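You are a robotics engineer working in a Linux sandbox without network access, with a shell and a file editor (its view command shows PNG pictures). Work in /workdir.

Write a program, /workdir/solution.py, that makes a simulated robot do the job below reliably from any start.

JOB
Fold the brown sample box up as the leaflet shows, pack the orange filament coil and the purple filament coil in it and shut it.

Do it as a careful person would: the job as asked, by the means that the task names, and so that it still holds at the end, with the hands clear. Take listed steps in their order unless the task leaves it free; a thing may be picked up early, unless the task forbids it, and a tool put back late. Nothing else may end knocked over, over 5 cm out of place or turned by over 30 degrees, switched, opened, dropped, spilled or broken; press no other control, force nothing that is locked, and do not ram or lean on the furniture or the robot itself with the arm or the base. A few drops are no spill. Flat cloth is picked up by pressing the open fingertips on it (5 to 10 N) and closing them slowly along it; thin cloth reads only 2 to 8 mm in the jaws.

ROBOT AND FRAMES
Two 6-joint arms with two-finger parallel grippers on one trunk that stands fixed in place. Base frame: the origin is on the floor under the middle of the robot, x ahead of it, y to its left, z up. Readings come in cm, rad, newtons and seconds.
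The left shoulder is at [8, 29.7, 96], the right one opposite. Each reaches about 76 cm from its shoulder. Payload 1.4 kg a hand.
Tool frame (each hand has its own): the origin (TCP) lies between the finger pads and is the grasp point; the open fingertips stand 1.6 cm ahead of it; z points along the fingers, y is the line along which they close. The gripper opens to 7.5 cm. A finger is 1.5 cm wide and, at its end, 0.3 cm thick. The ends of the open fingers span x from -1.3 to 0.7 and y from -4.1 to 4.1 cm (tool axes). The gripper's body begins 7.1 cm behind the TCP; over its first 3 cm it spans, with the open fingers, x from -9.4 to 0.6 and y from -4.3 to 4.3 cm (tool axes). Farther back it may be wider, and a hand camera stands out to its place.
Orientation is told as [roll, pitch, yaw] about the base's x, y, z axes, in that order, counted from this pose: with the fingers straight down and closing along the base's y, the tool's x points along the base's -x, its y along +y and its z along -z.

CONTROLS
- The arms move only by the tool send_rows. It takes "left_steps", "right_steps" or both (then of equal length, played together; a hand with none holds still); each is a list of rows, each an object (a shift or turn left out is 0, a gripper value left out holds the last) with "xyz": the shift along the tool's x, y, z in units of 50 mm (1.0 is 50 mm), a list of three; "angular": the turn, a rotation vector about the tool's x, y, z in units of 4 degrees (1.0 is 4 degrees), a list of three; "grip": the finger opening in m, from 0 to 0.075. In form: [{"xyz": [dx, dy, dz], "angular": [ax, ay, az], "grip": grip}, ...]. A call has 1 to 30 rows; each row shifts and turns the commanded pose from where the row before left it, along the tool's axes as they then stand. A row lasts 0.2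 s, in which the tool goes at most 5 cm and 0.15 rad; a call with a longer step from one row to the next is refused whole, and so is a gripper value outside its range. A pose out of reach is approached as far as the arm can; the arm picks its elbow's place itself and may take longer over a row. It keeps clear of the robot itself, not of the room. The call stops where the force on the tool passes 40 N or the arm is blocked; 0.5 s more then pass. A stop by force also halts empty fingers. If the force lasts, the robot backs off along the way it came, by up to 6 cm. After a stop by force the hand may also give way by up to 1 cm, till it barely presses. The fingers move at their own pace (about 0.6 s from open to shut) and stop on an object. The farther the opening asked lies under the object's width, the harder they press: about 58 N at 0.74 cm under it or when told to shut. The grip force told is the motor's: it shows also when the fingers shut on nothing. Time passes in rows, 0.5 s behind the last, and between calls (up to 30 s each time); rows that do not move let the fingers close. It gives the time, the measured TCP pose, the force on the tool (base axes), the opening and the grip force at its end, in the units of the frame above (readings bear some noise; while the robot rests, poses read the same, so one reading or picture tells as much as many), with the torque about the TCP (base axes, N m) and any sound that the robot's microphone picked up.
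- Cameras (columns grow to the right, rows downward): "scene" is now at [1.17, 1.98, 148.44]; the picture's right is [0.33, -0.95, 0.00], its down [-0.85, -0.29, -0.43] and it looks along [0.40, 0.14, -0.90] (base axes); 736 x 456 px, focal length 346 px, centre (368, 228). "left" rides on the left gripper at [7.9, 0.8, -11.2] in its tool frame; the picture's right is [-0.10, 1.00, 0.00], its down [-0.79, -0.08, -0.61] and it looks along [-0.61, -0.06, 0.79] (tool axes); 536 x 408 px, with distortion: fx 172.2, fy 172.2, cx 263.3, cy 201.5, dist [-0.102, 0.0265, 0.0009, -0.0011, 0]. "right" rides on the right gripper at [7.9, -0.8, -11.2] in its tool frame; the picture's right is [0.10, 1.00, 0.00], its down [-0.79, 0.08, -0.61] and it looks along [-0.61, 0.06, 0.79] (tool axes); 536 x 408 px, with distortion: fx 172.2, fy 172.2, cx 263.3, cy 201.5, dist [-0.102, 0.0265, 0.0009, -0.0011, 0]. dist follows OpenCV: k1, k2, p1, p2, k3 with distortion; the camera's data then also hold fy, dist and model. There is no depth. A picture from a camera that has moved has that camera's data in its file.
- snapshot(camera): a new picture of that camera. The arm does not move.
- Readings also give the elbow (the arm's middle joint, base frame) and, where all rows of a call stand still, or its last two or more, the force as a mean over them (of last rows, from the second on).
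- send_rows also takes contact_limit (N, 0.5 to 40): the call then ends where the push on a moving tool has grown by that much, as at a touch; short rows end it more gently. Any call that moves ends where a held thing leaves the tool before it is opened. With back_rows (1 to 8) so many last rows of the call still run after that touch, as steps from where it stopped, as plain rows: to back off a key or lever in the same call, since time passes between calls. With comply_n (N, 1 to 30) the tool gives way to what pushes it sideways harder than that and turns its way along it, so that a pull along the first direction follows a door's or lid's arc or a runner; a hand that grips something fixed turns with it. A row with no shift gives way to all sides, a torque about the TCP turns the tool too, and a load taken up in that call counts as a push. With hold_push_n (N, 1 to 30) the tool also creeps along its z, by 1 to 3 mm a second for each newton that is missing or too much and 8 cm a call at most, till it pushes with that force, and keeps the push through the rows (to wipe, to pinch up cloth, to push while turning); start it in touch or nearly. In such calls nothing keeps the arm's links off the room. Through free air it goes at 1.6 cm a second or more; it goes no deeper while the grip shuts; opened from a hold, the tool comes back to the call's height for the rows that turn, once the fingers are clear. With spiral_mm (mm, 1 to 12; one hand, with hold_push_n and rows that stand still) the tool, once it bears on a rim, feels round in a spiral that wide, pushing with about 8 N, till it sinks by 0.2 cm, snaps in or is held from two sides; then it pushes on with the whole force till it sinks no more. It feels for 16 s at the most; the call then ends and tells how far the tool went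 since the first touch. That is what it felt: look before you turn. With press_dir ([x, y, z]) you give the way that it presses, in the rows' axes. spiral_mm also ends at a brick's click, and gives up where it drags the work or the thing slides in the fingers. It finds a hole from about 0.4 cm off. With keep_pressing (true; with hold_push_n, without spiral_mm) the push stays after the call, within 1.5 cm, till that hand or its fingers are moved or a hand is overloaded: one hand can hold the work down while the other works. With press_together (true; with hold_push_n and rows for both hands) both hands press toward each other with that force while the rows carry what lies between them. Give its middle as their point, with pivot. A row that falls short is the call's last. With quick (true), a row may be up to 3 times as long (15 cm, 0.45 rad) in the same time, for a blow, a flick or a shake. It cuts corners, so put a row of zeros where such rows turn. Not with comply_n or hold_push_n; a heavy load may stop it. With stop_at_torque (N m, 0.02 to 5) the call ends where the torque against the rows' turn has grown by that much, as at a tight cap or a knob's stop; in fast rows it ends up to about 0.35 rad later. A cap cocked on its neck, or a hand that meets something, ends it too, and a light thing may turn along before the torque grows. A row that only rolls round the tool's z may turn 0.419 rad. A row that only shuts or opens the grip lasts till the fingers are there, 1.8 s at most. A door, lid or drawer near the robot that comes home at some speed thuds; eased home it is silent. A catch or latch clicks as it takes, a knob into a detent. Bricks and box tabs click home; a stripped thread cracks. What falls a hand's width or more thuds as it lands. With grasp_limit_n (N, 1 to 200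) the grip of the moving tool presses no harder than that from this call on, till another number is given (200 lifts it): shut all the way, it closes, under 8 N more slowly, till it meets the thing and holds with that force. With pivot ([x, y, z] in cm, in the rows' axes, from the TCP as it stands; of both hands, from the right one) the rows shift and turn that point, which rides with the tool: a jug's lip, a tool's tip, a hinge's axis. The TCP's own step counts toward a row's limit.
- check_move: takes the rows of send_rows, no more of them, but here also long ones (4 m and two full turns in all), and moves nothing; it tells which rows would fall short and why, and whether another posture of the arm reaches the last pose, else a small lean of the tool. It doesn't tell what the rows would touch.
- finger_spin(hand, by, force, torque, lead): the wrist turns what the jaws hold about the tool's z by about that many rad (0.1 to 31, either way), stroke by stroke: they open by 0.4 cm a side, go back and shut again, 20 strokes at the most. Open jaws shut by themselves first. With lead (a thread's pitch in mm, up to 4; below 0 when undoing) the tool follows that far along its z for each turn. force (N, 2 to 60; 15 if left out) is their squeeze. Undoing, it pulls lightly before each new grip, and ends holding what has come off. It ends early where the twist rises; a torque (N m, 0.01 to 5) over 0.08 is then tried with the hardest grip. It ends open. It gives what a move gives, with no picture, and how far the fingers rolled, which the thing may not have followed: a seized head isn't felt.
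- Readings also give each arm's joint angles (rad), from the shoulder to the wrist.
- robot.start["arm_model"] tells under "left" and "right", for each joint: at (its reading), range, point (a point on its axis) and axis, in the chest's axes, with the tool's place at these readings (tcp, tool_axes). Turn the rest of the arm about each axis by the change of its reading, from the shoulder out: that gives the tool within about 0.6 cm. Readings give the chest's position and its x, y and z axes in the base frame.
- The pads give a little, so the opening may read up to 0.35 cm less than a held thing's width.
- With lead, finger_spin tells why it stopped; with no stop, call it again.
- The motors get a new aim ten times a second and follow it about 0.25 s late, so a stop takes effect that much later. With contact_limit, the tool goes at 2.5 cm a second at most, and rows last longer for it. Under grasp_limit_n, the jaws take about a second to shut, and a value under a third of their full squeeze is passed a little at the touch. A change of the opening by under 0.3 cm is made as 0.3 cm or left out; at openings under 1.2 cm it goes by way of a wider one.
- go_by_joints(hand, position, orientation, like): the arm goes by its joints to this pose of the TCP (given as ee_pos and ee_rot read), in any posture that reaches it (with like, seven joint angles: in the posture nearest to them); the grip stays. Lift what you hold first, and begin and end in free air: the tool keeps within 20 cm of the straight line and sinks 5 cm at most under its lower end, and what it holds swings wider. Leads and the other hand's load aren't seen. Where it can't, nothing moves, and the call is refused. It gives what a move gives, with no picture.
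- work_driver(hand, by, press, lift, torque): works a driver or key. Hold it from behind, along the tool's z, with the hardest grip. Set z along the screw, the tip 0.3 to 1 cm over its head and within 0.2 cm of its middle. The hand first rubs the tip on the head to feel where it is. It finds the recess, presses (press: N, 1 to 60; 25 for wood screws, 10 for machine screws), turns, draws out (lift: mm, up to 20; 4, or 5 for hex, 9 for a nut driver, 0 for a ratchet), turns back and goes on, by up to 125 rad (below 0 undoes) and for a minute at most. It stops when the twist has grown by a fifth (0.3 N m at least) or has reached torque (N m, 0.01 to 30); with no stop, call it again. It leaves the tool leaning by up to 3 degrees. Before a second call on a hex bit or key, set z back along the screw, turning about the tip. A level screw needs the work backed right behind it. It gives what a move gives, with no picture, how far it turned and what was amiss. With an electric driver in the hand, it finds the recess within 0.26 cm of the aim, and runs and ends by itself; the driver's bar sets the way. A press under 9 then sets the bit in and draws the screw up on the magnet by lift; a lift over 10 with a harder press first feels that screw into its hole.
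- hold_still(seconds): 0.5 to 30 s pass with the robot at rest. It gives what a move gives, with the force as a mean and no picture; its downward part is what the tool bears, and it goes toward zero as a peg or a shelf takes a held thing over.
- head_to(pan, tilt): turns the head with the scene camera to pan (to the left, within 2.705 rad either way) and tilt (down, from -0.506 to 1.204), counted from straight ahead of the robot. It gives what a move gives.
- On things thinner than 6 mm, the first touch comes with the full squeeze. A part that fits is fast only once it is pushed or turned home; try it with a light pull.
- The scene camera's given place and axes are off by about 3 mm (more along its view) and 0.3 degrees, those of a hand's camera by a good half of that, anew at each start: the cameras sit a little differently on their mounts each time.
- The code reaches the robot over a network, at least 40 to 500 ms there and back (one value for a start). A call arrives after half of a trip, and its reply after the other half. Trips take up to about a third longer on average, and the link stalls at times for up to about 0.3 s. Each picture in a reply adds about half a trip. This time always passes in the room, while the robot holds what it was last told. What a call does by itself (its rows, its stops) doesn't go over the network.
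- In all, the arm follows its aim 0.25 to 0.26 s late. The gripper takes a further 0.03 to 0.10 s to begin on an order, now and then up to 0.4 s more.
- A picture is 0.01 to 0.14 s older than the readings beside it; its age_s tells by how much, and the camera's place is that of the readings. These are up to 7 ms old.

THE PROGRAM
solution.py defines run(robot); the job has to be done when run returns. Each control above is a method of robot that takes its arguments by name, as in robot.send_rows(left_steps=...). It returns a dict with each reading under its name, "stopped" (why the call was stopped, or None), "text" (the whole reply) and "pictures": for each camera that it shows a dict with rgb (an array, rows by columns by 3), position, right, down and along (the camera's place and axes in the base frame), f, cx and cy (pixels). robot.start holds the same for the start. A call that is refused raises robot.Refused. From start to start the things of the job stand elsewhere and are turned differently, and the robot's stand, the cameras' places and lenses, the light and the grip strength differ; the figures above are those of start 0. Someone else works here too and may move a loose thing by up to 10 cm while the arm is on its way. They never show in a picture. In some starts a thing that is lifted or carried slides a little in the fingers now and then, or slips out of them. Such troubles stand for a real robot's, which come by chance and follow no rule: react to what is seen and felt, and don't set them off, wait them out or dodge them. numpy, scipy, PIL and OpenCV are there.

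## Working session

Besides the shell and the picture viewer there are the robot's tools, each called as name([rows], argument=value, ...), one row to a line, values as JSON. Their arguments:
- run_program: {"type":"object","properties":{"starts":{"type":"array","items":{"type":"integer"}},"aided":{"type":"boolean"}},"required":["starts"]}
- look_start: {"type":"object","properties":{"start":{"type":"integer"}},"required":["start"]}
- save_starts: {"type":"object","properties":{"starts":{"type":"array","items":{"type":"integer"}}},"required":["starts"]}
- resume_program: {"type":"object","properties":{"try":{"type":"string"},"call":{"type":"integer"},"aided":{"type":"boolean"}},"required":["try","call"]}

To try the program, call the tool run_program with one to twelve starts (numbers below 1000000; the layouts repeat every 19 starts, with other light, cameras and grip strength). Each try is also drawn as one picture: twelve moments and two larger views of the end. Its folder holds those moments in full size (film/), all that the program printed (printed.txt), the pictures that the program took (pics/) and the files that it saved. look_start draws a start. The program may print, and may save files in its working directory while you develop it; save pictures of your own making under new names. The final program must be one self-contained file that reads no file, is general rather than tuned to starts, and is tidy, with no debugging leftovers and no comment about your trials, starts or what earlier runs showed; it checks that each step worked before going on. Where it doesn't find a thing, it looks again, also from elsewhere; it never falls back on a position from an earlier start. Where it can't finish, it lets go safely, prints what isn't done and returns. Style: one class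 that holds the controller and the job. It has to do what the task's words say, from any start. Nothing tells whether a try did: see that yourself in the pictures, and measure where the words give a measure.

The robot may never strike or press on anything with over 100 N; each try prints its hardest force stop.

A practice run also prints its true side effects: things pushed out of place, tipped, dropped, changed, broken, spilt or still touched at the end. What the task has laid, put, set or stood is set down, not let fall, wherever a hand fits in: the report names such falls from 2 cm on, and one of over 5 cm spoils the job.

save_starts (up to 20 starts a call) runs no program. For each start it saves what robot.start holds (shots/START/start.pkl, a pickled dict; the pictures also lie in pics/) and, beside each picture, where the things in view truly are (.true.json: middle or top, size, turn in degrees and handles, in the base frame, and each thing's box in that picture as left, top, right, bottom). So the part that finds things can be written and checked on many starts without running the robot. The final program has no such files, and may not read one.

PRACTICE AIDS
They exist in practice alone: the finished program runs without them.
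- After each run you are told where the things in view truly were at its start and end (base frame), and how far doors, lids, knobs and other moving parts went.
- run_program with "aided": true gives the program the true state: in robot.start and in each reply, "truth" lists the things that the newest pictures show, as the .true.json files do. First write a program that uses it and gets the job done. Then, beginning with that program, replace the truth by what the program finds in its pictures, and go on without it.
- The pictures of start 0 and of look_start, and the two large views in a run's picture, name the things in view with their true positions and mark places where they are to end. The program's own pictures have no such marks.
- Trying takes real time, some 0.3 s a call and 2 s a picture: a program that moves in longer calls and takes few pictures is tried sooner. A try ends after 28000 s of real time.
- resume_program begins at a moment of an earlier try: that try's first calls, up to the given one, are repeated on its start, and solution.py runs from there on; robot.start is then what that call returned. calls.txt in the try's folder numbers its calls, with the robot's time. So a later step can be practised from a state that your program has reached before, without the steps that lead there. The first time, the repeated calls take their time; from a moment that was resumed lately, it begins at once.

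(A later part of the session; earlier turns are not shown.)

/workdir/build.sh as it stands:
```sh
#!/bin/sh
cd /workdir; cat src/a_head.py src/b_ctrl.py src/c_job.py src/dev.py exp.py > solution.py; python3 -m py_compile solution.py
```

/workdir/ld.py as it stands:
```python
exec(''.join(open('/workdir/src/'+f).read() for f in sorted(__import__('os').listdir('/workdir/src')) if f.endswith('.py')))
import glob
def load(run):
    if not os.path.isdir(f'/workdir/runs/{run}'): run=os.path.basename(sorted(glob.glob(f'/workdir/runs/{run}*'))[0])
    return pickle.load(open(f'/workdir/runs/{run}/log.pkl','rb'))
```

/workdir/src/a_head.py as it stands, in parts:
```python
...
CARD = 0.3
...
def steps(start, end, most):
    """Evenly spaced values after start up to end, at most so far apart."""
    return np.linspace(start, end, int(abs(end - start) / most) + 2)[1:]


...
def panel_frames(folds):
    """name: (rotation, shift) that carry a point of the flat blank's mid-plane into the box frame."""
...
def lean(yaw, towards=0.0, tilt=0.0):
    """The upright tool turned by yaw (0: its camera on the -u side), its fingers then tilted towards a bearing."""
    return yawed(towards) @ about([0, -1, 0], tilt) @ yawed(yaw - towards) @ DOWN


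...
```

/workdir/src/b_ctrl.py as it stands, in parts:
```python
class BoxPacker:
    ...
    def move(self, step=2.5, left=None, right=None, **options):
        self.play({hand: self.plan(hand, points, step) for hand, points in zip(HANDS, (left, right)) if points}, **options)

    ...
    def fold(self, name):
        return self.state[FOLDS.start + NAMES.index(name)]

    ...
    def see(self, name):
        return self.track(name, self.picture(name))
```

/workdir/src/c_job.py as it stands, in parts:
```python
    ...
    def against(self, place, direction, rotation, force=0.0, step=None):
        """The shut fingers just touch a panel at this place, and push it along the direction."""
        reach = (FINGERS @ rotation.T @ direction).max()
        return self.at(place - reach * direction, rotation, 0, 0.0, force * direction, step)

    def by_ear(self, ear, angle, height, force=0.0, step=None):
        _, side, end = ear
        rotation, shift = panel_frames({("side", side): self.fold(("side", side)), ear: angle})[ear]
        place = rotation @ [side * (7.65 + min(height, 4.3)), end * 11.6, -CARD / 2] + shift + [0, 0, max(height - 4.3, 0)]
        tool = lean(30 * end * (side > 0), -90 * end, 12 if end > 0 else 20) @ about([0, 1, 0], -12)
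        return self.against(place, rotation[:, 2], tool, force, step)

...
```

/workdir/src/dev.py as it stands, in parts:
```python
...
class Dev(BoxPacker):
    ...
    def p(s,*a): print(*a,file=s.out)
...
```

```bash
cd /workdir; for s in 31 16 12; do tail -n 14 runs/047_start$s/trace.txt | cut -c1-200; echo; done; python3 tr.py 047_start18 78 130 t; tail -n 8 runs/047_start18/trace.txt
```

```text
    ~~~~~~~~~^^^^^^^^^^^^^^^^^^^^^^^^^^^^^^^^^^^^^^^^^^^^^^^^^^^^^^^^^
  File "solution.py", line 456, in move
    self.play({hand: self.plan(hand, points, step) for hand, points in zip(HANDS, (left, right)) if points}, **options)
    ~~~~~~~~~^^^^^^^^^^^^^^^^^^^^^^^^^^^^^^^^^^^^^^^^^^^^^^^^^^^^^^^^^^^^^^^^^^^^^^^^^^^^^^^^^^^^^^^^^^^^^^^^^^^^^^^^^^
  File "solution.py", line 1079, in play
    if ok: raise ok
           ^^^^^^^^
  File "solution.py", line 1072, in play
    try: BoxPacker.play(s,plans,**kw); ok=None
         ~~~~~~~~~~~~~~^^^^^^^^^^^^^^
  File "solution.py", line 445, in play
    raise Halted(stopped or "out of reach")
<run_path>.Halted: stopped in row 2 (left hand): the arm was blocked; the commanded pose is now the measured one


    ~~~~~~~~~^^^^^^^^^^^^^^^^^^^^^^^^^^^^^^^^^^^^^^^^^^^^^^^^^^^^^^^^^
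  File "solution.py", line 456, in move
    self.play({hand: self.plan(hand, points, step) for hand, points in zip(HANDS, (left, right)) if points}, **options)
    ~~~~~~~~~^^^^^^^^^^^^^^^^^^^^^^^^^^^^^^^^^^^^^^^^^^^^^^^^^^^^^^^^^^^^^^^^^^^^^^^^^^^^^^^^^^^^^^^^^^^^^^^^^^^^^^^^^^
  File "solution.py", line 1079, in play
    if ok: raise ok
           ^^^^^^^^
  File "solution.py", line 1072, in play
    try: BoxPacker.play(s,plans,**kw); ok=None
         ~~~~~~~~~~~~~~^^^^^^^^^^^^^^
  File "solution.py", line 445, in play
    raise Halted(stopped or "out of reach")
<run_path>.Halted: stopped in row 2 (left hand): the arm was blocked; the commanded pose is now the measured one


    ~~~~~~~~~^^^^^^^^^^^^^^^^^^^^^^^^^^^^^^^^^^^^^^^^^^^^^^^^^^^^^^^^^
  File "solution.py", line 456, in move
    self.play({hand: self.plan(hand, points, step) for hand, points in zip(HANDS, (left, right)) if points}, **options)
    ~~~~~~~~~^^^^^^^^^^^^^^^^^^^^^^^^^^^^^^^^^^^^^^^^^^^^^^^^^^^^^^^^^^^^^^^^^^^^^^^^^^^^^^^^^^^^^^^^^^^^^^^^^^^^^^^^^^
  File "solution.py", line 1079, in play
    if ok: raise ok
           ^^^^^^^^
  File "solution.py", line 1072, in play
    try: BoxPacker.play(s,plans,**kw); ok=None
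         ~~~~~~~~~~~~~~^^^^^^^^^^^^^^
  File "solution.py", line 445, in play
    raise Halted(stopped or "out of reach")
<run_path>.Halted: stopped in row 2 (left hand): the arm was blocked; the commanded pose is now the measured one


#79 L(5.4,3.0,6.6) d(-0.3,0.1,-0.2) F(1,0,-2) g7.5 Sf=60 box(38.5,14.7,-0.4)
#80 see l 0.53 err(-0.3,0.1,-0.1)
#81 L(4.6,3.0,9.0) d(-0.3,0.2,-0.4) F(0,1,-2) g7.5
#82 L(12.5,4.1,10.0) d(-0.5,0.7,0.3) F(-10,1,-1) g0.0
#83 R(-3.2,-5.6,10.0) d(-0.3,0.2,0) F(-5,-5,0) g0.0
#84 see r 0.74 err(0.0,0.0,-0.1)
#85 R(-3.0,-4.0,0.3) d(0.1,-0.2,0.3) F(1,0,7) g0.0
#86 R(-3.0,-4.0,0.3) d(-0.1,-0.3,0.1) F(0,-1,12) g0.0
#87 L(3.9,4.0,3.1) d(0.5,-0.2,0.3) F(9,1,1) g0.0 Sf=135
#88 L(3.9,4.0,3.1) d(0,-0.2,0.5) F(9,0,2) g0.0 EfF=-3 EfB=-3
#89 L(3.6,4.0,2.7) d(-0.5,0,0.4) F(8,0,9) g0.0 Sf=141 EfF=-12 EfB=-12
#91 L(9.1,4.0,10.0) d(-0.2,0.4,-0.1) F(0,-2,-1) g0.0 Sf=81 EfF=-6 EfB=-6
#92 R(-3.0,-31.0,14.0) d(-0.5,-0.1,-0.5) F(5,2,-1) g0.0
#93 see l 0.51 err(0.2,0.2,0.0) EfB:2/-6
SIDES 93
#94 L(3.1,12.0,11.0) d(-0.8,0.1,-0.3) F(6,0,-1) g0.0
#95 R(-1.1,-5.5,10.0) d(-0.2,0.2,0.1) F(-5,-4,0) g0.0
#96 see r 0.72 err(0.0,0.0,0.0)
#97 R(-1.0,-4.0,0.3) d(0,-0.1,0.3) F(-2,-2,7) g0.0
#98 R(-1.0,-4.0,0.3) d(-0.1,-0.3,0.2) F(-3,-3,11) g0.0
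#100 L(6.1,4.5,4.7) d(1.7,0.2,0.7) F(-5,2,1) g0.0 Sf=94 EfB=0
#102 L(5.1,10.1,9.6) d(-0.1,-0.3,0.1) F(0,-1,-2) g0.0 Sf=81 box(38.1,14.8,1.3)
#104 L(-6.3,4.5,4.7) d(-1.0,0.7,-0.2) F(5,1,1) g0.0 Sn=111 EnB=0
#106 L(-5.1,9.9,9.6) d(0.4,-0.4,0.4) F(0,-2,-1) g0.0 Sn=82
#107 R(-1.0,-31.0,14.0) d(-0.4,-0.1,-0.3) F(5,2,0) g0.0
#108 see l 0.73 err(0.0,0.0,-0.3) EnB:92/0 EfB:103/0
#109 L(-8.3,1.3,9.0) d(-0.4,0.2,0) F(-4,3,0) g4.0
#110 see l 0.65 err(0.0,0.0,-0.2)
#111 L(-7.7,1.5,4.2) d(0.2,0.2,0.2) F(-4,3,2) g0.2 Sn=89 box(38.5,14.9,0.7)
#112 L(-7.7,1.5,4.2) d(0,0.3,0.3) F(-2,4,3) g0.2  box(38.3,9.5,-0.4)
#113 L(-8.5,1.5,9.0) d(-0.2,0.3,0.5) F(2,0,-1) g4.1 Sn=82
#114 see l 0.67 err(-0.2,-0.2,0.0)
#115 L(0.8,5.6,9.9) d(0.1,0.2,-0.2) F(6,-1,-1) g0.0
#116 see l 0.66 err(-0.2,-0.2,0.4)
#117 L(1.0,4.0,0.3) d(-0.1,0.1,0.1) F(2,0,6) g0.0
#118 L(1.0,4.0,0.3) d(-0.4,0.3,-0.2) F(1,-1,19) g0.0
#119 R(3.1,-12.9,11.0) d(-0.5,0.1,0) F(-6,-2,-1) g0.0
#120 see r 0.75 err(-0.2,-0.2,0.1)
#122 R(5.8,-4.9,4.8) d(0.4,-0.6,0.1) F(-7,-6,1) g0.0 Sf=69 EfF=136
#124 R(5.1,-9.9,9.6) d(0.2,0.2,0) F(-1,0,-1) g0.0 EfF=75
TEXT right hand OOR: row 11 (row 11: the arm would meet the robot's body; short by 0.6 cm and 0.0 rad)
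#125 R(-11.9,-10.0,4.3) d(0,0,0) F(0,-1,2) g0.0
Traceback (most recent call last):
File "solution.py", line 1122, in run
try: experiment(d)
File "solution.py", line 1204, in experiment
for side in (1,-1): d.fold_ear('right',('ear',side,-1),152)
File "solution.py", line 832, in fold_ear
self.move(**{hand: [self.by_ear(ear, start, 9), self.by_ear(ear, start, 4.3, step=1.2)]
~~~~~~~~~^^^^^^^^^^^^^^^^^^^^^^^^^^^^^^^^^^^^^^^^^^^^^^^^^^^^^^^^^^^^^^^^^^^^^^^^^^^^^^
File "solution.py", line 456, in move
self.play({hand: self.plan(hand, points, step) for hand, points in zip(HANDS, (left, right)) if points}, **options)
~~~~~~~~~^^^^^^^^^^^^^^^^^^^^^^^^^^^^^^^^^^^^^^^^^^^^^^^^^^^^^^^^^^^^^^^^^^^^^^^^^^^^^^^^^^^^^^^^^^^^^^^^^^^^^^^^^^
File "solution.py", line 1079, in play
if ok: raise ok
File "solution.py", line 1072, in play
try: BoxPacker.play(s,plans,**kw); ok=None
File "solution.py", line 445, in play
raise Halted(stopped or "out of reach")
<run_path>.Halted: out of reach

           ^^^^^^^^
  File "solution.py", line 1072, in play
    try: BoxPacker.play(s,plans,**kw); ok=None
         ~~~~~~~~~~~~~~^^^^^^^^^^^^^^
  File "solution.py", line 445, in play
    raise Halted(stopped or "out of reach")
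<run_path>.Halted: out of reach
```

```bash
cd /workdir && python3 tr.py 047_start31 40 130 t; grep -n "#9[5-9]\|#10[0-6]" runs/047_start18/trace.txt | cut -c1-220
```

```text
#40 L(-6.5,3.0,0.3) d(0.1,0.2,0.1) F(1,-1,7) g7.5
#41 L(-7.3,3.0,0.3) d(0.2,0,-0.4) F(-6,0,20) g5.4 Sn=49
#42 L(-6.7,3.0,5.5) d(-0.5,0,-0.1) F(4,-2,-1) g7.5 Sn=20
#43 see l 0.65 err(0.1,-0.1,-0.2)
#44 L(-6.3,3.0,0.3) d(-0.1,0,0.2) F(0,-1,6) g7.5
#45 L(-7.3,3.0,0.3) d(0.3,-0.2,-0.5) F(-5,1,21) g4.9 Sn=71
#46 L(-6.7,3.0,5.5) d(0,-0.2,-0.1) F(5,-1,-1) g7.5 Sn=32 box(37.4,15.7,-1.3)
#47 see l 0.63 err(0.0,-0.1,0.1)
#48 L(-7.5,3.0,3.5) d(-0.7,-0.2,0.2) F(-6,1,7) g0.3 Sn=91 box(36.8,15.4,-1.4)
#49 L(-6.2,3.0,3.2) d(-0.5,-0.2,0.1) F(-5,1,4) g0.3 Sn=112
#51 L(-5.4,3.0,6.6) d(-0.1,-0.2,0.1) F(-2,-1,-3) g7.5 Sn=62
#52 see l 0.70 err(-0.1,0.1,0.2)
#53 L(-4.7,3.0,9.0) d(-0.1,-0.1,0.1) F(0,0,-2) g7.5
#54 L(-12.5,4.1,10.0) d(0.2,-0.1,0.1) F(3,-2,0) g0.0
#55 R(2.8,-5.8,9.8) d(-0.1,-0.1,0.2) F(-5,-5,0) g0.0
#56 see r 0.80 err(0.0,0.0,-0.1)
#57 R(3.0,-4.0,0.3) d(0,-0.1,-0.1) F(0,0,6) g0.0
#58 R(3.0,-4.0,0.3) d(-0.1,-0.3,-0.2) F(1,1,8) g0.0
#59 L(-4.0,4.0,3.1) d(-0.6,0,0.3) F(-10,0,7) g0.0 Sn=139 EnF=-7 EnB=-7
#60 L(-4.0,4.0,3.1) d(-0.3,-0.1,0.2) F(-9,-1,6) g0.0 EnF=-10 EnB=-10
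#61 L(-4.0,4.0,3.1) d(-0.1,0,0.2) F(-8,-1,5) g0.0
#62 L(-3.7,4.0,2.7) d(0,0,0.3) F(-14,0,14) g0.0 Sn=144 EnF=-19 EnB=-19 box(37.2,15.4,-3.3)
#64 L(-9.2,4.0,10.0) d(-0.1,-0.4,0.1) F(0,1,-3) g0.0 Sn=84 EnF=-11 EnB=-11
#65 R(3.0,-31.0,14.0) d(-0.1,-0.3,-0.2) F(4,1,0) g0.0
#66 see l 0.75 err(-0.2,0.0,0.1) EnF:0/-11 EnB:0/-11
#67 L(10.5,2.9,8.8) d(-0.6,-0.3,0) F(-9,2,-1) g7.5
#68 L(6.7,3.0,4.0) d(-0.6,-0.1,-0.1) F(1,-1,1) g7.5
#69 see l 0.62 err(0.0,0.0,-0.1)
#70 L(6.5,3.0,0.3) d(0.1,-0.3,0.2) F(2,0,3) g7.5
#71 L(7.3,3.0,0.3) d(-1.0,-0.1,-0.4) F(0,0,21) g5.2 Sf=47
#72 L(6.7,3.0,5.5) d(0.3,-0.1,0) F(-7,1,1) g7.5 Sf=16
#73 see l 0.57 err(0.0,-0.1,0.1)
#74 L(6.3,3.0,0.3) d(0.1,-0.1,0.2) F(0,0,3) g7.5
#75 L(7.3,3.0,0.3) d(-1.1,0.1,-0.5) F(0,1,22) g5.0 Sf=66
#76 L(6.7,3.0,5.5) d(-0.6,0.1,0.3) F(-9,2,0) g7.5 Sf=31
#77 see l 0.63 err(0.0,-0.1,0.1)
#78 L(7.5,3.0,3.5) d(0.3,-0.1,0.1) F(6,-1,4) g0.3 Sf=88
#79 L(6.2,3.0,3.2) d(-0.4,0.1,0.1) F(4,0,2) g0.3 Sf=110 box(36.8,15.6,-4.5)
#81 L(5.4,3.0,6.6) d(-0.7,0.2,-0.3) F(1,0,-2) g7.5 Sf=60 box(37.6,15.2,-4.2)
#82 see l 0.60 err(-0.1,-0.1,0.1)
#83 L(4.6,3.0,9.0) d(-0.5,0.2,-0.4) F(0,1,-2) g7.5
#84 L(12.5,4.1,10.0) d(-0.5,0.4,0.3) F(-9,0,-1) g0.0
#85 R(-3.1,-5.6,10.0) d(-0.4,0.3,0.1) F(-5,-5,0) g0.0
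#86 see r 0.79 err(0.0,0.0,0.0)
#87 R(-3.0,-4.0,0.3) d(0,-0.2,0) F(-1,0,6) g0.0
#88 R(-3.0,-4.0,0.3) d(-0.2,-0.3,-0.2) F(2,2,10) g0.0
#89 L(3.9,4.0,3.1) d(0.6,-0.2,0.4) F(9,0,2) g0.0 Sf=135
#90 L(3.9,4.0,3.1) d(0.2,0,0.4) F(6,1,1) g0.0 EfF=-3 EfB=-3
TEXT stopped in row 2 (left hand): the arm was blocked; CMD=MEAS
#91 L(4.0,4.0,3.5) d(0,0,0) F(1,-1,4) g0.0 Sf=140 EfF=-13 EfB=-13
Traceback (most recent call last):
File "solution.py", line 1122, in run
try: experiment(d)
File "solution.py", line 1197, in experiment
if d.fold(('side',side))<77: d.lay_side(side)
File "solution.py", line 807, in lay_side
self.move(left=[touching(inside - 0.3, 2.7, force + 2.5, 5, 0.3)])
~~~~~~~~~^^^^^^^^^^^^^^^^^^^^^^^^^^^^^^^^^^^^^^^^^^^^^^^^^^^^^^^^^
File "solution.py", line 456, in move
self.play({hand: self.plan(hand, points, step) for hand, points in zip(HANDS, (left, right)) if points}, **options)
~~~~~~~~~^^^^^^^^^^^^^^^^^^^^^^^^^^^^^^^^^^^^^^^^^^^^^^^^^^^^^^^^^^^^^^^^^^^^^^^^^^^^^^^^^^^^^^^^^^^^^^^^^^^^^^^^^^
File "solution.py", line 1079, in play
if ok: raise ok
File "solution.py", line 1072, in play
try: BoxPacker.play(s,plans,**kw); ok=None
File "solution.py", line 445, in play
raise Halted(stopped or "out of reach")
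<run_path>.Halted: stopped in row 2 (left hand): the arm was blocked; the commanded pose is now the measured one

94:#95 t=208 R(-1.1,-5.5,10.0) d(-0.2,0.2,0.1) F(-5,-4,0) g0.0 inner=35 Sn=81 EnF=-12 EnB=-12 Sf=81 EfF=-6 EfB=-6 | box(38.2,14.8,0.7)
95:#96 see right share 0.72 (0.2s) est inner=35 Sn=81 EnF=-12 EnB=-12 Sf=81 EfF=-6 EfB=-7 (38.2,14.8,0.7) TRUE inner=35 Sn=81 EnF=-12 EnB=-12 Sf=81 EfF=-6 EfB=-6 | box(38.2,14.8,0.7)
96:#97 t=210 R(-1.0,-4.0,0.3) d(0,-0.1,0.3) F(-2,-2,7) g0.0 inner=35 Sn=81 EnF=-12 EnB=-12 Sf=81 EfF=-6 EfB=-6 | box(38.2,14.8,0.7)
97:#98 t=211 R(-1.0,-4.0,0.3) d(-0.1,-0.3,0.2) F(-3,-3,11) g0.0 inner=35 Sn=81 EnF=-12 EnB=-12 Sf=81 EfF=-6 EfB=-6 | box(38.2,14.8,0.7)
98:#100 t=219 L(6.1,4.5,4.7) d(1.7,0.2,0.7) F(-5,2,1) g0.0 inner=35 Sn=81 EnF=-12 EnB=-12 Sf=94 EfF=-6 | box(38.2,14.8,0.9)
100:#102 t=223 L(5.1,10.1,9.6) d(-0.1,-0.3,0.1) F(0,-1,-2) g0.0 inner=35 Sn=81 EnF=-12 EnB=-12 Sf=81 EfF=-6 | box(38.1,14.8,1.3)
101:#104 t=231 L(-6.3,4.5,4.7) d(-1.0,0.7,-0.2) F(5,1,1) g0.0 inner=35 Sn=111 EnF=-12 Sf=81 EfF=-6 | box(38.2,14.8,1.1)
103:#106 t=235 L(-5.1,9.9,9.6) d(0.4,-0.4,0.4) F(0,-2,-1) g0.0 inner=35 Sn=82 EnF=-12 Sf=81 EfF=-6 | box(38.2,14.8,1.1)
```

View /workdir/runs/047_start18/film.png

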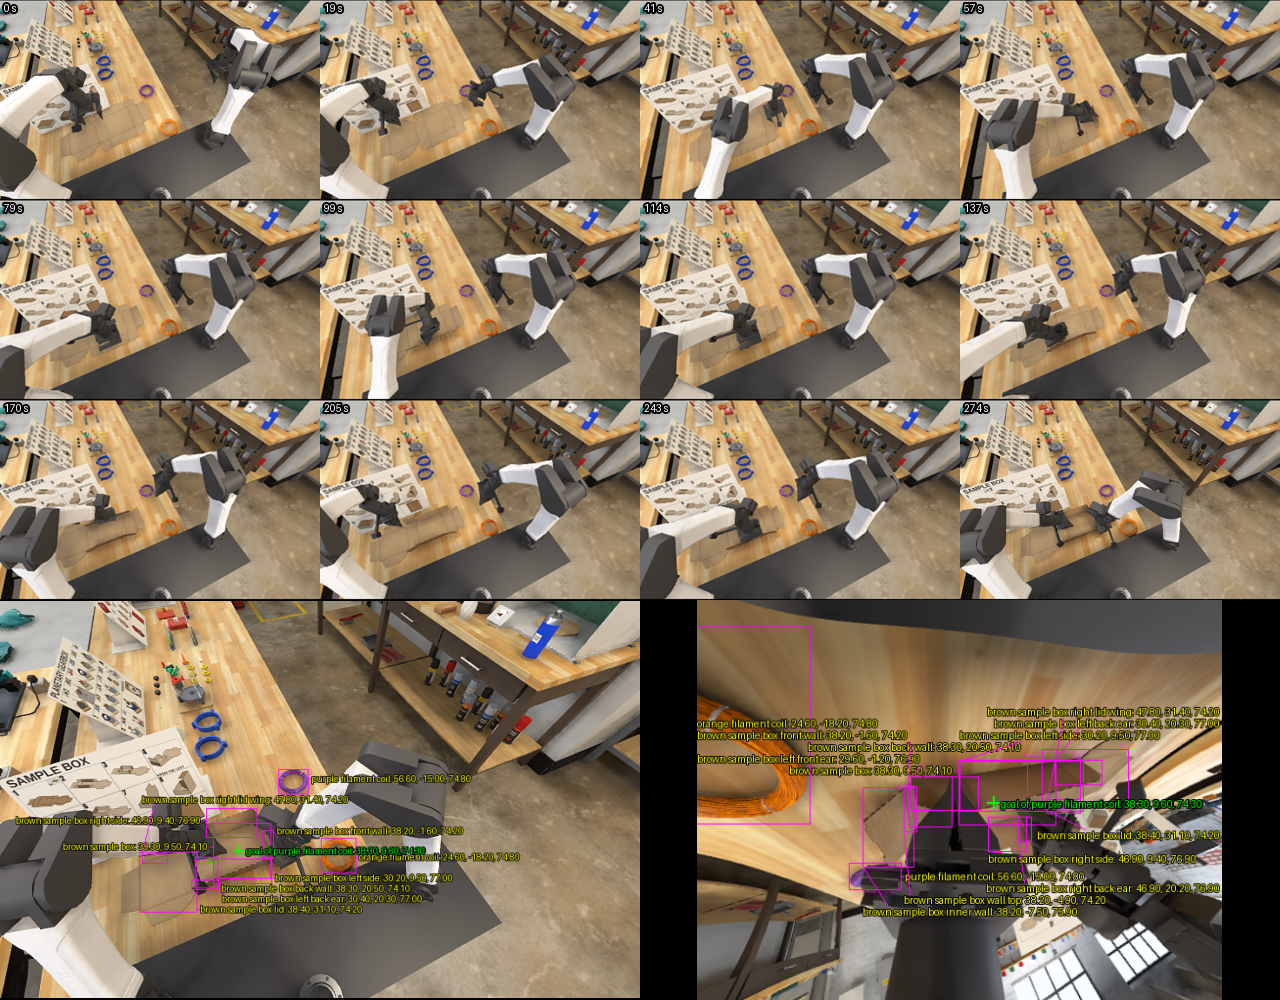

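```bash
cd /workdir && grep -n "the ears" -A48 c_job_046.py | cut -c1-170; cat exp_039.py | sed -n '/def experiment/,$p'; python3 tr.py 039_start31 120 180 t
```

```text
192:    # ---- the ears ----
193-
194-    def on_ear(self, ear, angle, height, grip, press=0.0, step=None):
195-        """The jaws across an ear that stands at this angle, the fingertips so far up its side wall."""
196-        _, side, end = ear
197-        rotation, shift = panel_frames({("side", side): min(self.fold(("side", side)) + 5, 90), ear: angle})[ear]
198-        x, z = np.array([0, side * end, 0]), np.array([-side, 0, 0])
199-        tip = rotation @ [side * (7.65 + height), end * (7.82 + (3.4 if side < 0 else 4.4)), 0] + shift
200-        tool = np.array([x, np.cross(z, x), z]).T @ about([0, 1, 0], -20 * (side > 0))
201-        return self.at(tip, rotation @ tool, grip, 0.0, (0, 0, -press), step)
202-
203-    def fold_ear(self, hand, ear, angle, press):
204-        start, height = max(self.fold(ear), -10), 3.9
205-        gap = min(3.5 + 0.12 * (start - self.fold(ear)), 7.5)
206-        self.swing(**{hand: self.on_ear(ear, start, 9, gap)})
207-        self.see(hand)
208-        self.move(**{hand: [self.on_ear(ear, start, 6.5, gap), self.on_ear(ear, start, height, gap, step=1),
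209-                            self.on_ear(ear, start, height, 0.3), self.on_ear(ear, start, height, 0, 4)]})
210-        self.move(**{hand: [self.on_ear(ear, a, height, 0, np.interp(a, [0, 70], [4, press]), 99)
211-                            for a in steps(start, angle, 6)]})
212-        self.now = self.robot.hold_still(seconds=2)
213-        rest = 0.6 * angle - 5
214-        self.move(**{hand: [self.on_ear(ear, a, height, 0, press, 99) for a in steps(angle, rest, 7)]
215-                     + [self.on_ear(ear, rest, height, 3), self.on_ear(ear, rest, 9, 3)]})
216-        self.expect(ear, rest - 5, 8)
217-        self.expect(("side", ear[1]), self.fold(("side", ear[1])), 3)
218-        self.loosen(0.7, 3)
219-        self.see(hand)
220-
221-    def shift_box(self, place):
222-        """Take the box by the top of a side wall and slide it to this x, y and yaw."""
223-        name = ("side", 1 if self.state[0] + place[0] < 72 else -1)
224-        out, up = polar(5.8, self.fold(name))
225-
226-        def across(out, up, grip, step=None):
227-            return self.at((name[1] * (7.65 + out), 1.5, up), lean(-90), grip, step=step)
228-
229-        self.swing(left=across(out, 9, 4))
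230-        self.see("left")
231-        self.move(left=[across(out, 6.5, 4), across(out - 0.3, 4.2, 4, 1.2), across(0.2, 4.2, 0.3), across(0, 4.2, 0)])
232-        self.carry("left", place)
233-        self.move(left=[across(0.3, 4.2, 3.5), across(0.8, 9, 4)])
234-        self.loosen(0.5, 1.5)
235-        self.see("left")
236-
237-    # ---- the front wall ----
238-
239-    def on_floor(self, hand, u, v, height, press=0.0, step=None):
240-        """The shut fingertips over the box's floor, so far from its middle towards that hand, leaning away from the other."""
def experiment(d):
    s=d; U=0
    def straddle(outer, span, grip=None, push=(0, 0), step=None, pitch=-10):
        gap = np.hypot(*span)
        point = s.at((U, *outer), lean(0, 90, np.degrees(np.arctan2(span[1], span[0])))@about([0,1,0],pitch),
                        gap if grip is None else grip, -gap / 2, (0, *push), step)
        return point._replace(aside=0.0)
    def two(outer,inner,push): return straddle(outer,np.subtract(inner,outer),None,push,0.4)
    def ears(v,w,gap,press=0,step=None): return s.at((0,v,w),lean(-90,-90,22),gap,0,(0,-0.05*press,-press),step)
    def wall(a,r=4.4): return np.array([-8.15,.15])+polar(r,180-a)+polar(.15,270-a)
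    s.move(right=[straddle((-17, 1.3), polar(0.3, 55))])
    s.move(right=[straddle(outer, polar(gap, 55), None, (push, 0), 0.8) for outer, gap, push in (((-12.6, 1.5), 0.3, 1), ((-11.5, 2.5), 0.3, 2), ((-10.0, 3.4), 0.3, 2), ((-8.6, 3.6), 0.3, 4))])
    s.now=s.robot.hold_still(seconds=1)
    s.move(right=[straddle((-13.5, 3), polar(0.3, 55)),straddle((-13.5, 3), polar(7.5, 55))])
    s.leave_floor('left')
    s.swing(left=ears(8.3,10,7.5)); s.see('left')
    s.move(left=[ears(8.3,7.2,7.5),ears(8.3,6.2,7.5,0,.5),ears(8.2,6.2,7.5,6,.5)])
    s.move(left=[ears(7.7,6.0,6.8,10,.2),ears(7.3,5.7,6.3,14,.2)],sliding=True)
    s.move(left=[ears(7.2,5.6,6.2,18,.2)],sliding=True); s.p(s.truth_text())
    for a,roll,push in ((50,55,1),(70,52,3),(90,45,4)):
        s.move(right=[straddle(wall(a), polar(7.5, roll), None, polar(push,90-a), 0.6)]); s.tips('w','right')
    if s.T['back']['now']>15: return
    for o,i,push in (((-8.3,4.5),(-5.2,7.3),(4,0)),((-8.3,4.4),(-5.2,6.0),(2,-6)),((-8.3,4.0),(-5.2,5.0),(1,-10)),((-8.3,3.6),(-5.2,4.0),(0,-12)),
                     ((-8.3,3.0),(-5.2,3.0),(0,-12)),((-8.3,2.5),(-5.6,2.5),(0,-14)),((-8.3,2.1),(-6.2,2.1),(0,-14)),((-8.3,1.7),(-6.8,1.7),(0,-14)),((-8.3,1.4),(-7.3,1.4),(0,-14))):
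        s.move(right=[two(o,i,push)], sliding=True); s.tips('f','right')
    s.move(right=[straddle((-8.35, 1.2), (1, 0), 0, (0, -18))]*3, sliding=True, grasp_limit_n=12)
    s.now=s.robot.hold_still(seconds=1); s.p(s.truth_text())
    s.move(right=[straddle((-9.0, 2.3), (3, 0))], grasp_limit_n=200)
    s.move(right=[straddle((-9.0, 9), (3, 0))])
    s.move(left=[ears(7,5.7,5.8),ears(7,10,5.8)])
#149 R(-0.1,-16.9,1.4) d(-1.0,-0.2,-0.3) F(4,0,-3) g0.2 front=25 top=51 inner=36 Sn=82 EnF=82 EnB=79 Sf=78 EfF=79 EfB=82 box(38.9,9.5,-0.4)
#150 R(0,-8.5,3.7) d(-0.2,-0.2,-0.4) F(-1,-5,-3) g0.2 front=87 top=47 EnF=95 EfF=104
#152 R(0,-11.3,6.1) d(-0.3,-0.2,-0.4) F(-1,0,-4) g7.5 front=45 top=52 EnF=82 EfF=83
#153 L(1.0,4.0,10.0) d(0.4,-0.1,0) F(0,-1,-2) g0.0
#154 L(0.2,8.2,10.0) d(-0.3,0.3,-0.1) F(-5,1,0) g7.5
#155 see l 0.68 err(0.0,0.0,-0.5) front:25/45
#156 L(0,8.2,6.2) d(0.1,0.4,-0.1) F(0,1,10) g7.4 Sf=81
#157 L(0,7.3,5.7) d(0,2.6,-0.5) F(-2,5,19) g6.2 front=42 Sn=90 EnF=86 EnB=64 Sf=91 EfF=88 EfB=63 box(39.0,9.5,-0.2) tilt2
#158 L(0,7.2,5.6) d(0,2.7,-0.5) F(-2,4,23) g6.2  box(39.0,9.5,-0.2) tilt2
front=42 front=0 box(39.0,9.5,-0.2) tilt2
#159 R(0,-8.9,6.5) d(-0.1,0.1,0.2) F(-1,-2,-2) g7.5 front=48 inner=39 back=3 box(39.0,9.5,-0.2) tilt3
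#160 R(0,-7.5,7.2) d(-0.1,0.3,0.5) F(1,-3,-4) g7.5 front=71 EnF=89 box(39.0,9.5,-0.2) tilt4
#161 R(0,-5.6,7.2) d(-0.1,0.2,0.3) F(-1,-5,-2) g7.5 front=90 box(39.0,9.5,-0.2) tilt4
#162 R(0,-6.7,5.9) d(-0.3,0.4,0.6) F(-5,-5,3) g4.2  box(39.0,9.5,-0.4) tilt5
#163 R(0,-6.7,5.2) d(-0.7,-0.5,-1.2) F(-4,-3,3) g3.5 front=84 top=67 inner=63 back=0 box(39.0,9.5,-0.5) tilt1
#164 R(0,-6.7,4.5) d(-0.9,-0.6,-1.2) F(-4,-2,5) g3.2 top=62 inner=78 EnB=61 EfB=60
#165 R(0,-6.7,3.8) d(-1.5,-1.5,-2.6) F(-4,-3,2) g3.2 front=89 top=75 inner=94
#166 R(0,-6.7,3.0) d(-1.7,-1.3,-2.6) F(-5,-4,4) g3.2  box(39.0,9.5,-0.5) tilt1
#167 R(0,-7.0,2.5) d(-1.4,-0.8,-2.4) F(4,6,12) g2.6
#168 R(0,-7.3,2.1) d(-1.4,-0.3,-2.0) F(3,5,11) g2.2
#169 R(0,-7.6,1.7) d(-1.3,-0.1,-1.6) F(1,5,12) g1.8 inner=97
TEXT stopped in row 1 (right hand): the held thing left the tool; CMD=MEAS
TEXT heard: click, click
#171 R(0,-7.8,1.4) d(-1.3,-0.2,-1.3) F(1,6,14) g1.0 top=80 inner=100
#172 R(0,-7.9,1.2) d(-1.3,-0.2,-1.3) F(1,5,19) g0.9
front=90 front=0
#174 R(0,-7.5,2.3) d(-0.9,-0.6,-0.9) F(1,0,-3) g3.0 front=90 box(39.0,9.4,-0.5) tilt2
#175 R(0,-7.5,9.0) d(-0.2,-0.1,-0.5) F(1,1,-3) g3.0  box(39.0,9.4,-0.4) tilt2
#176 L(0,7.0,10.0) d(0,-0.1,0) F(0,0,-2) g5.9 EnB=66 EfB=70 box(39.3,7.5,1.4)
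```

```bash
cd /workdir && cp exp.py exp_047.py && python3 - <<'E'
s=open('exp.py').read()
s=s[:s.index('def experiment')]+'''RESUME=('047_start18',98)
def experiment(d):
    s=d; s.use_truth=True
    ear=('ear',1,1)
    s.move(left=[s.by_ear(ear,-28,9),s.by_ear(ear,-28,4.3,step=1.2)])
    for a in (-10,0,10,20,35,50,70):
        s.move(left=[s.by_ear(ear,a,4.3,1,99)]*2); s.p('   a',a)
    s.see('right')
    s.move(left=[s.by_ear(ear,40,9)])
    ear=('ear',-1,1)
    def by(a,h,force=0,step=None):
        _, side, end = ear
        rotation, shift = panel_frames({("side", side): s.fold(("side", side)), ear: a})[ear]
        place = rotation @ [side * (7.65 + min(h, 3.3)), end * 12.3, -CARD / 2] + shift + [0, 0, max(h - 3.3, 0)]
        n=rotation[:,2]
        tool = lean(-90,np.degrees(np.arctan2(n[1],n[0])),22)
        return s.against(place, n, tool, force, step)
    s.move(left=[by(-34,9),by(-34,3.3,step=1.2)])
    for a in (-10,0,10,20,35,50,70,90,110,130,145,160):
        s.move(left=[by(a,3.3,2,0.7)]); s.p('   a',a)
    s.move(left=[by(a,3.3,0,99) for a in steps(160,72,14)]+[by(72,9)])
'''
open('exp.py','w').write(s)
E
sh build.sh
```

```text
(no output)
```

resume_program(try="047_start18", call=98, aided=true)

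```text
start 18: the program ran to its end; ended at 245 s after 24 calls; force stops 0; side effects: sample box is still touched; picture: runs/048_start18/film.png
truly, at the start (base frame, cm): brown sample box middle [40.6, 9.7, 74.1], turned 4.0 degrees; orange filament coil middle [24.6, -18.2, 74.8], turned -127.0 degrees; brown sample box inside top [40.6, 9.9, 74.3], turned 4.0 degrees; purple filament coil middle [56.6, -15.0, 74.8], turned 155.0 degrees; brown sample box back wall middle [39.8, 20.8, 74.1], turned to -0.0 degrees (shut 90.0, open 0.0); brown sample box left back ear middle [29.3, 19.6, 74.1], turned to 0.0 degrees (shut 90.0, open 0.0); brown sample box left side middle [30.1, 8.9, 74.1], turned to -0.0 degrees (shut 90.0, open 0.0); brown sample box lid middle [38.9, 31.3, 74.1], turned to 0.0 degrees (shut 90.0, open 0.0); brown sample box left lid wing middle [29.5, 30.9, 74.1], turned to 0.0 degrees (shut 90.0, open 0.0); brown sample box right back ear middle [50.3, 21.3, 74.1], turned to 0.0 degrees (shut 90.0, open 0.0); brown sample box right side middle [51.2, 10.5, 74.1], turned to -0.0 degrees (shut 90.0, open 0.0); brown sample box front wall middle [41.5, -1.3, 74.1], turned to -0.0 degrees (shut 90.0, open 0.0); brown sample box left front ear middle [31.0, -1.8, 74.1], turned to -0.0 degrees (shut 90.0, open 0.0); brown sample box right lid wing middle [48.3, 32.4, 74.1], turned to 0.0 degrees (shut 90.0, open 0.0); brown sample box wall top middle [41.7, -4.5, 74.1], turned to -0.0 degrees (shut 90.0, open 0.0); brown sample box right front ear middle [52.0, -0.2, 74.1], turned to -0.0 degrees (shut 90.0, open 0.0)
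truly, at the end (base frame, cm): brown sample box middle [38.3, 14.8, 74.1], turned 0.0 degrees; orange filament coil middle [24.6, -18.2, 74.8], turned -127.0 degrees; brown sample box inside top [38.3, 14.9, 74.3], turned 0.0 degrees; purple filament coil middle [56.6, -15.0, 74.8], turned 155.0 degrees; brown sample box front wall middle [38.3, 3.7, 74.2], turned to 0.8 degrees (shut 90.0, open 0.0); brown sample box left side middle [30.2, 14.7, 77.0], turned to 82.3 degrees (shut 90.0, open 0.0); brown sample box left back ear middle [30.3, 25.5, 77.0], turned to 2.6 degrees (shut 90.0, open 0.0); brown sample box wall top middle [38.4, 0.5, 74.2], turned to 0.3 degrees (shut 90.0, open 0.0); brown sample box left front ear middle [29.7, 4.0, 76.9], turned to -11.6 degrees (shut 90.0, open 0.0); brown sample box right side middle [46.4, 14.8, 77.0], turned to 80.9 degrees (shut 90.0, open 0.0); brown sample box right front ear middle [46.8, 4.1, 77.0], turned to -6.5 degrees (shut 90.0, open 0.0); brown sample box inner wall middle [38.4, -2.2, 75.9], turned to 34.6 degrees (shut 90.0, open 0.0); brown sample box back wall middle [38.2, 25.8, 74.1], turned to 0.0 degrees (shut 90.0, open 0.0); brown sample box right back ear middle [46.3, 25.6, 77.0], turned to 0.1 degrees (shut 90.0, open 0.0); brown sample box lid middle [38.1, 36.4, 74.1], turned to -0.0 degrees (shut 90.0, open 0.0); brown sample box left lid wing middle [28.7, 36.7, 74.2], turned to 0.2 degrees (shut 90.0, open 0.0)
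truly, parts that move: brown sample box back wall turns from 90 (shut) to 0 (open) degrees: -0 at the start, -4.4 to 0.2 on the way, 0 at the end; brown sample box left back ear turns from 90 (shut) to 0 (open) degrees: 0 at the start, -30.3 to 18.3 on the way, 2.6 at the end; brown sample box left side turns from 90 (shut) to 0 (open) degrees: -0 at the start, -0 to 147.8 on the way, 82.3 at the end; brown sample box lid turns from 90 (shut) to 0 (open) degrees: 0 at the start, -0.2 to 3.3 on the way, -0 at the end; brown sample box left lid wing turns from 90 (shut) to 0 (open) degrees: 0 at the start, 0 to 0.3 on the way, 0.2 at the end; brown sample box right back ear turns from 90 (shut) to 0 (open) degrees: 0 at the start, -21.1 to 13.6 on the way, 0.1 at the end; brown sample box right side turns from 90 (shut) to 0 (open) degrees: -0 at the start, -0 to 144.4 on the way, 80.9 at the end; brown sample box front wall turns from 90 (shut) to 0 (open) degrees: -0 at the start, -0.2 to 1.3 on the way, 0.8 at the end
```

```bash
cd /workdir && grep -v "^   a" runs/048_start18/trace.txt | sed 's/inner=3. //; s/EnF=-1. //; s/EfF=-[0-9] //' | cut -c1-150; ls runs/048_start18 runs/048_start18/pics
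```

```text
RESUMED ('047_start18', 98) ee diff ['(0,-0.01,0.01)', '(0.02,-0.02,-0.02)']
#99 t=214 L(11.3,10.5,3.9) d(0.1,0,0) F(1,0,2) g0.0 Sn=81 EnB=-12? Sf=81 EfB=-6 | box(38.2,14.8,0.7)
#100 t=215 L(10.4,11.3,4.1) d(-1.3,0.3,-0.5) F(7,-1,-2) g0.0 Sn=81 EnB=-12? Sf=86 | box(38.2,14.8,0.7)
#101 t=216 L(9.8,11.6,4.2) d(-0.8,0.1,-0.5) F(6,-1,-2) g0.0 Sn=81 EnB=-12? Sf=88 | box(38.2,14.8,0.7)
#102 t=217 L(9.0,11.8,4.3) d(-0.6,-0.1,-0.6) F(8,0,-2) g0.0 Sn=81 EnB=-12? Sf=90 EfB=5 | box(38.2,14.8,0.7)
#103 t=218 L(8.2,11.8,4.4) d(-0.4,-0.1,-0.6) F(6,0,-2) g0.0 Sn=81 EnB=-12 Sf=93 EfB=10 | box(38.2,14.8,0.7)
#104 t=219 L(7.1,11.6,4.6) d(0,-0.2,-0.4) F(6,0,-2) g0.0 Sn=81 EnB=-12 Sf=97 EfB=13 | box(38.2,14.8,0.9)
#105 t=220 L(6.2,11.2,4.7) d(0.6,0.1,-0.4) F(8,3,-2) g0.0 Sn=81 EnB=-12 Sf=99 EfB=14 | box(38.2,14.8,0.9)
#106 t=221 L(5.2,10.2,4.9) d(1.3,0.3,0) F(9,3,-1) g0.0 Sn=81 EnB=-12 Sf=103 EfB=14 | box(38.2,14.8,0.9)
#107 see right share 0.57 (0.2s) est Sn=81 EnB=-12 Sf=81 EfB=-7 (38.2,14.8,0.8) TRUE inner=35 Sn=81 EnF=-12 EnB=-12 Sf=103 EfF=-6 EfB=14 | box(38.2,14
#108 t=222 L(6.8,11.5,9.3) d(0.2,0.3,0.1) F(0,-1,-3) g0.0 Sn=81 EnB=-12 Sf=82 | box(38.1,14.8,1.3)
#109 t=228 L(-11.3,11.1,2.9) d(-0.4,0.2,-0.1) F(0,0,3) g0.0 Sn=81 EnB=-12 Sf=81 | box(38.1,14.8,1.3)
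#110 t=229 L(-9.6,12.2,3.2) d(1.0,-0.1,0.7) F(1,-2,-2) g0.0 Sn=84 EnB=5 Sf=81 | box(38.1,14.8,1.3)
#111 t=230 L(-8.7,12.3,3.3) d(1.2,-0.3,0.7) F(2,-3,-2) g0.0 Sn=90 EnB=16 Sf=81 | box(38.1,14.8,1.3)
#112 t=231 L(-8.2,12.4,3.4) d(1.2,-0.2,0.7) F(1,-2,-2) g0.0 Sn=96 EnB=18 Sf=81 | box(38.1,14.8,1.3)
#113 t=232 L(-7.6,12.4,3.5) d(0.7,-0.2,0.5) F(-2,0,-5) g0.0 Sn=96 EnB=18 Sf=81 | box(38.1,14.8,1.3)
#114 t=234 L(-6.6,12.2,3.7) d(-0.2,-0.1,-0.2) F(-6,0,0) g0.0 Sn=96 EnB=18 Sf=81 | box(38.1,14.8,1.3)
#115 t=235 L(-5.6,11.8,3.8) d(-1.1,0.2,-0.4) F(-7,1,1) g0.0 Sn=97 EnB=18 Sf=81 | box(38.1,14.8,1.3)
#116 t=236 L(-4.4,10.6,4.0) d(-2.3,0.6,-0.6) F(-7,2,0) g0.0 Sn=100 EnB=18 Sf=81 | box(38.1,14.8,1.3)
#117 t=237 L(-3.7,8.9,4.1) d(-2.8,1.0,-0.4) F(-8,5,1) g0.0 back=-4 lid=3 Sn=108 EnB=18 Sf=81 | box(38.2,14.8,1.3) tilt1
#118 t=238 L(-3.6,7.4,4.1) d(-2.8,-0.4,0.1) F(-6,1,1) g0.0 Sn=113 EnB=7 Sf=81 | box(38.2,14.7,1.1)
#119 t=240 L(-4.1,5.7,4.0) d(-2.5,0,0.5) F(-6,3,2) g0.0 Sn=112 EnB=7 Sf=81 | box(38.2,14.7,1.1)
#120 t=241 L(-5.0,4.6,3.9) d(-2.6,0.2,0.6) F(-5,3,3) g0.0 Sn=104 EnB=7 Sf=81 | box(38.2,14.7,1.1)
#121 t=242 L(-6.1,3.8,3.7) d(-2.4,0.4,0.7) F(-5,2,1) g0.0 Sn=97 Sf=81 | box(38.2,14.7,1.1)
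#122 t=245 L(-4.4,10.5,9.7) d(0.1,0,0.3) F(0,-2,-4) g0.0 Sn=82 EnB=3 Sf=81 | box(38.3,14.8,0.4)
runs/048_start18:
calls.txt
film
film.png
fit_107_right.jpg
log.pkl
pics
printed.txt
solution.py
trace.txt

runs/048_start18/pics:
135_right.json
135_right.png
```

```bash
cd /workdir && cat exp_038.py | sed -n '/def experiment/,$p' | head -40; head -3 runs/039_start31/trace.txt | cut -c1-150; ls runs | tail -42 | tr '\n' ' '; cat exp_044.py | sed -n '/def experiment/,$p'; cat feas.py | head -40
```

```text
def experiment(d):
    s=d; U=0
    def straddle(outer, span, grip=None, push=(0, 0), step=None, pitch=-10):
        gap = np.hypot(*span)
        point = s.at((U, *outer), lean(0, 90, np.degrees(np.arctan2(span[1], span[0])))@about([0,1,0],pitch),
                        gap if grip is None else grip, -gap / 2, (0, *push), step)
        return point._replace(aside=0.0)
    def two(outer,inner,push): return straddle(outer,np.subtract(inner,outer),None,push,0.4)
    def ears(v,w,gap,press=0,step=None): return s.at((0,v,w),lean(-90,-90,10),gap,0,(0,-0.12*press,-press),step)
    s.move(right=[straddle((-17, 1.3), polar(0.3, 55))])
    s.move(right=[straddle(outer, polar(gap, 55), None, (push, 0), 0.8) for outer, gap, push in (((-12.6, 1.5), 0.3, 1), ((-11.5, 2.5), 0.3, 2), ((-10.0, 3.4), 0.3, 2), ((-8.6, 3.6), 0.3, 4))])
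    s.now=s.robot.hold_still(seconds=1)
    s.move(right=[straddle((-12.5, 3), polar(0.3, 55))])
    s.leave_floor('left')
    s.swing(left=ears(8.3,10,7.5)); s.see('left')
    s.move(left=[ears(8.2,7.2,7.5),ears(8.2,6.2,7.5,0,.5),ears(8.0,6.2,7.5,6,.5)])
    s.move(left=[ears(7.3,6.0,6.8,10,.2),ears(6.7,5.7,6,14,.2)],sliding=True)
    s.move(left=[ears(6.5,5.6,5.8,18,.2)],sliding=True)
    for outer, gap, push in (((-11.0, 3.2), 2, 1), ((-10.0, 3.8), 4, 2), ((-8.9, 4.2), 6.2, 2)):
        s.move(right=[straddle(outer, polar(gap, 55), None, (push, -1), 0.8)])
    if s.T['back']['now']>15: return
    for o,i,push in (((-8.7,4.3),(-5.6,7.0),(2,0)),((-8.7,4.3),(-5.6,6.0),(1,-8)),((-8.7,4.0),(-5.6,5.0),(0,-12)),((-8.7,3.6),(-5.6,4.0),(0,-14)),
                     ((-8.7,3.0),(-5.6,3.0),(0,-14)),((-8.5,2.5),(-5.9,2.5),(0,-14)),((-8.4,2.1),(-6.4,2.1),(0,-14)),((-8.4,1.7),(-6.9,1.7),(0,-14)),((-8.35,1.4),(-7.3,1.4),(0,-14))):
        s.move(right=[two(o,i,push)], sliding=True)
    s.move(right=[straddle((-8.35, 1.2), (1, 0), 0, (0, -18))]*3, sliding=True, grasp_limit_n=12)
    s.now=s.robot.hold_still(seconds=1); s.p(s.truth_text())
    s.move(right=[straddle((-9.0, 2.3), (3, 0))], grasp_limit_n=200)
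    s.move(right=[straddle((-9.0, 9), (3, 0))])
    s.move(left=[ears(7,5.7,5.8),ears(7,10,5.8)])
RESUMED ('033_start31', 148) ee diff ['(0,0.01,0.01)', '(-0.01,0.03,0.01)']
#149 t=381 R(-0.1,-16.9,1.4) d(-1.0,-0.2,-0.3) F(4,0,-3) g0.2 front=25 top=51 inner=36 Sn=82 EnF=82 EnB=79 Sf=78 EfF=79 EfB=82 | box(38.9,9.5,-0.4)
#150 t=384 R(0,-8.5,3.7) d(-0.2,-0.2,-0.4) F(-1,-5,-3) g0.2 front=87 top=47 inner=37 Sn=80 EnF=95 EnB=79 Sf=78 EfF=104 EfB=82 | box(38.9,9.5,-0.4)
028_start73 029_start12 029_start16 029_start35 030_start12 031_start12 032_start12 033_start12 033_start31 033_start50 034_start12 034_start31 034_start50 035_start31 036_start31 037_start31 038_start31 039_start31 040_start12 040_start13 040_start16 040_start2 040_start31 041_start13 041_start16 041_start31 042_start13 042_start16 042_start31 043_start13 043_start16 043_start31 044_start13 044_start16 044_start31 045_start31 046_start31 047_start12 047_start16 047_start18 047_start31 048_start18 def experiment(d):
    X=max(38,EDGE.get(START%19,0)+8.5)
    flap,wing={12:(100,90),31:(82,90)}.get(START,(100,92))
    d.use_truth=True
    d.take_truth(); d.swing(right=d.above(28,-35,20,lean(0),0)); calib(d)
    d.swing(left=d.at((0,16,14),lean(0),0))
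    for k in range(2):
        d.swing(right=d.at((-3,-22-3*k,14-3*k),lean(30+30*k,60,30+10*k),7.5)); d.see('right')
    for k in range(3):
        if abs(d.state[2])<3 and np.hypot(d.state[0]-X,d.state[1]-16)<1.5: break
        d.drag_box(np.array([X,16,0]),HANDS); d.take_truth()
    d.swing(right=d.above(32,-25,14,lean(0),0))
    d.raise_panel('inner',26)
    for k in range(2):
        if d.fold('inner')<33: d.pry('inner',17)
    d.crease_top(30,55)
    for k in range({31:2,13:1,16:1}[START]): d.deepen_top()
    for side in (-1,1):
        d.raise_panel(('side',side),62)
        for k in range(3):
            if d.fold(('side',side))<87: d.lay_side(side)
    for ear in (('ear',1,1),('ear',-1,1),('ear',-1,-1)): d.fold_ear('left',ear,148,9)
    d.shift_box((X,9,0))
    d.swing(left=d.at((0,16,14),lean(0),0))
    d.fold_ear('right',('ear',1,-1),148,9)
    d.swing(right=d.on_inner(0,0,10,4.5)); d.look('right')
    d.hold_floor('left'); d.lift_front()
    d.expect('front',27,6); d.expect('inner',d.fold('inner'),5); d.look('right')
    d.lock_front(); d.leave_floor('left')
    if d.T['front']['now']<85: return
    for k in ('front','top','inner',('side',1),('side',-1),('ear',1,-1),('ear',-1,-1)): d.expect(k,d.T[k]['now'],2)
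    d.look('right'); d.swing(right=d.at((0,-20,14),lean(0),0))
    d.raise_panel('flap',flap)
    d.raise_panel(('wing',-1),wing)
    d.raise_panel(('wing',1),wing)
    d.shift_box((X,9,0))
    d.raise_back()
    d.close_lid()
    d.now=d.robot.hold_still(seconds=3); d.see('scene')
exec(open('/workdir/ld.py').read())
class Fake:
    Refused=Exception
    def __init__(s,n=18): s.start=pickle.load(open(f'/workdir/shots/{n}/start.pkl','rb'))
def mk(n=18):
    b=BoxPacker(Fake(n)); return b
def miss(b,h,wp,j=None):
    j=np.array([0,.6,1.2,1.0,1.57,0]) if j is None else j
    return b.solve(h,wp.position,wp.rotation,j)
if __name__=='__main__':
    b=mk(); print(b.arms['left'].limits.T, b.aim)
    for h in HANDS:
      for yaw in (-90,90):
        print(h,yaw,'max tilt toward -x with tips at w=3; rows y, cols x=26..50')
        for y in (-10,0,10,20,30,45):
            row=[]
            for x in range(26,52,4):
                b.state[:3]=x,y,0; best=-9; j=b.aim[h]
                for t in range(0,80,5):
                    j,m=miss(b,h,b.at((0,0,3),lean(yaw,180,t)),j)
                    if m<.3: best=t
                row.append(best)
            print(y,row)
```

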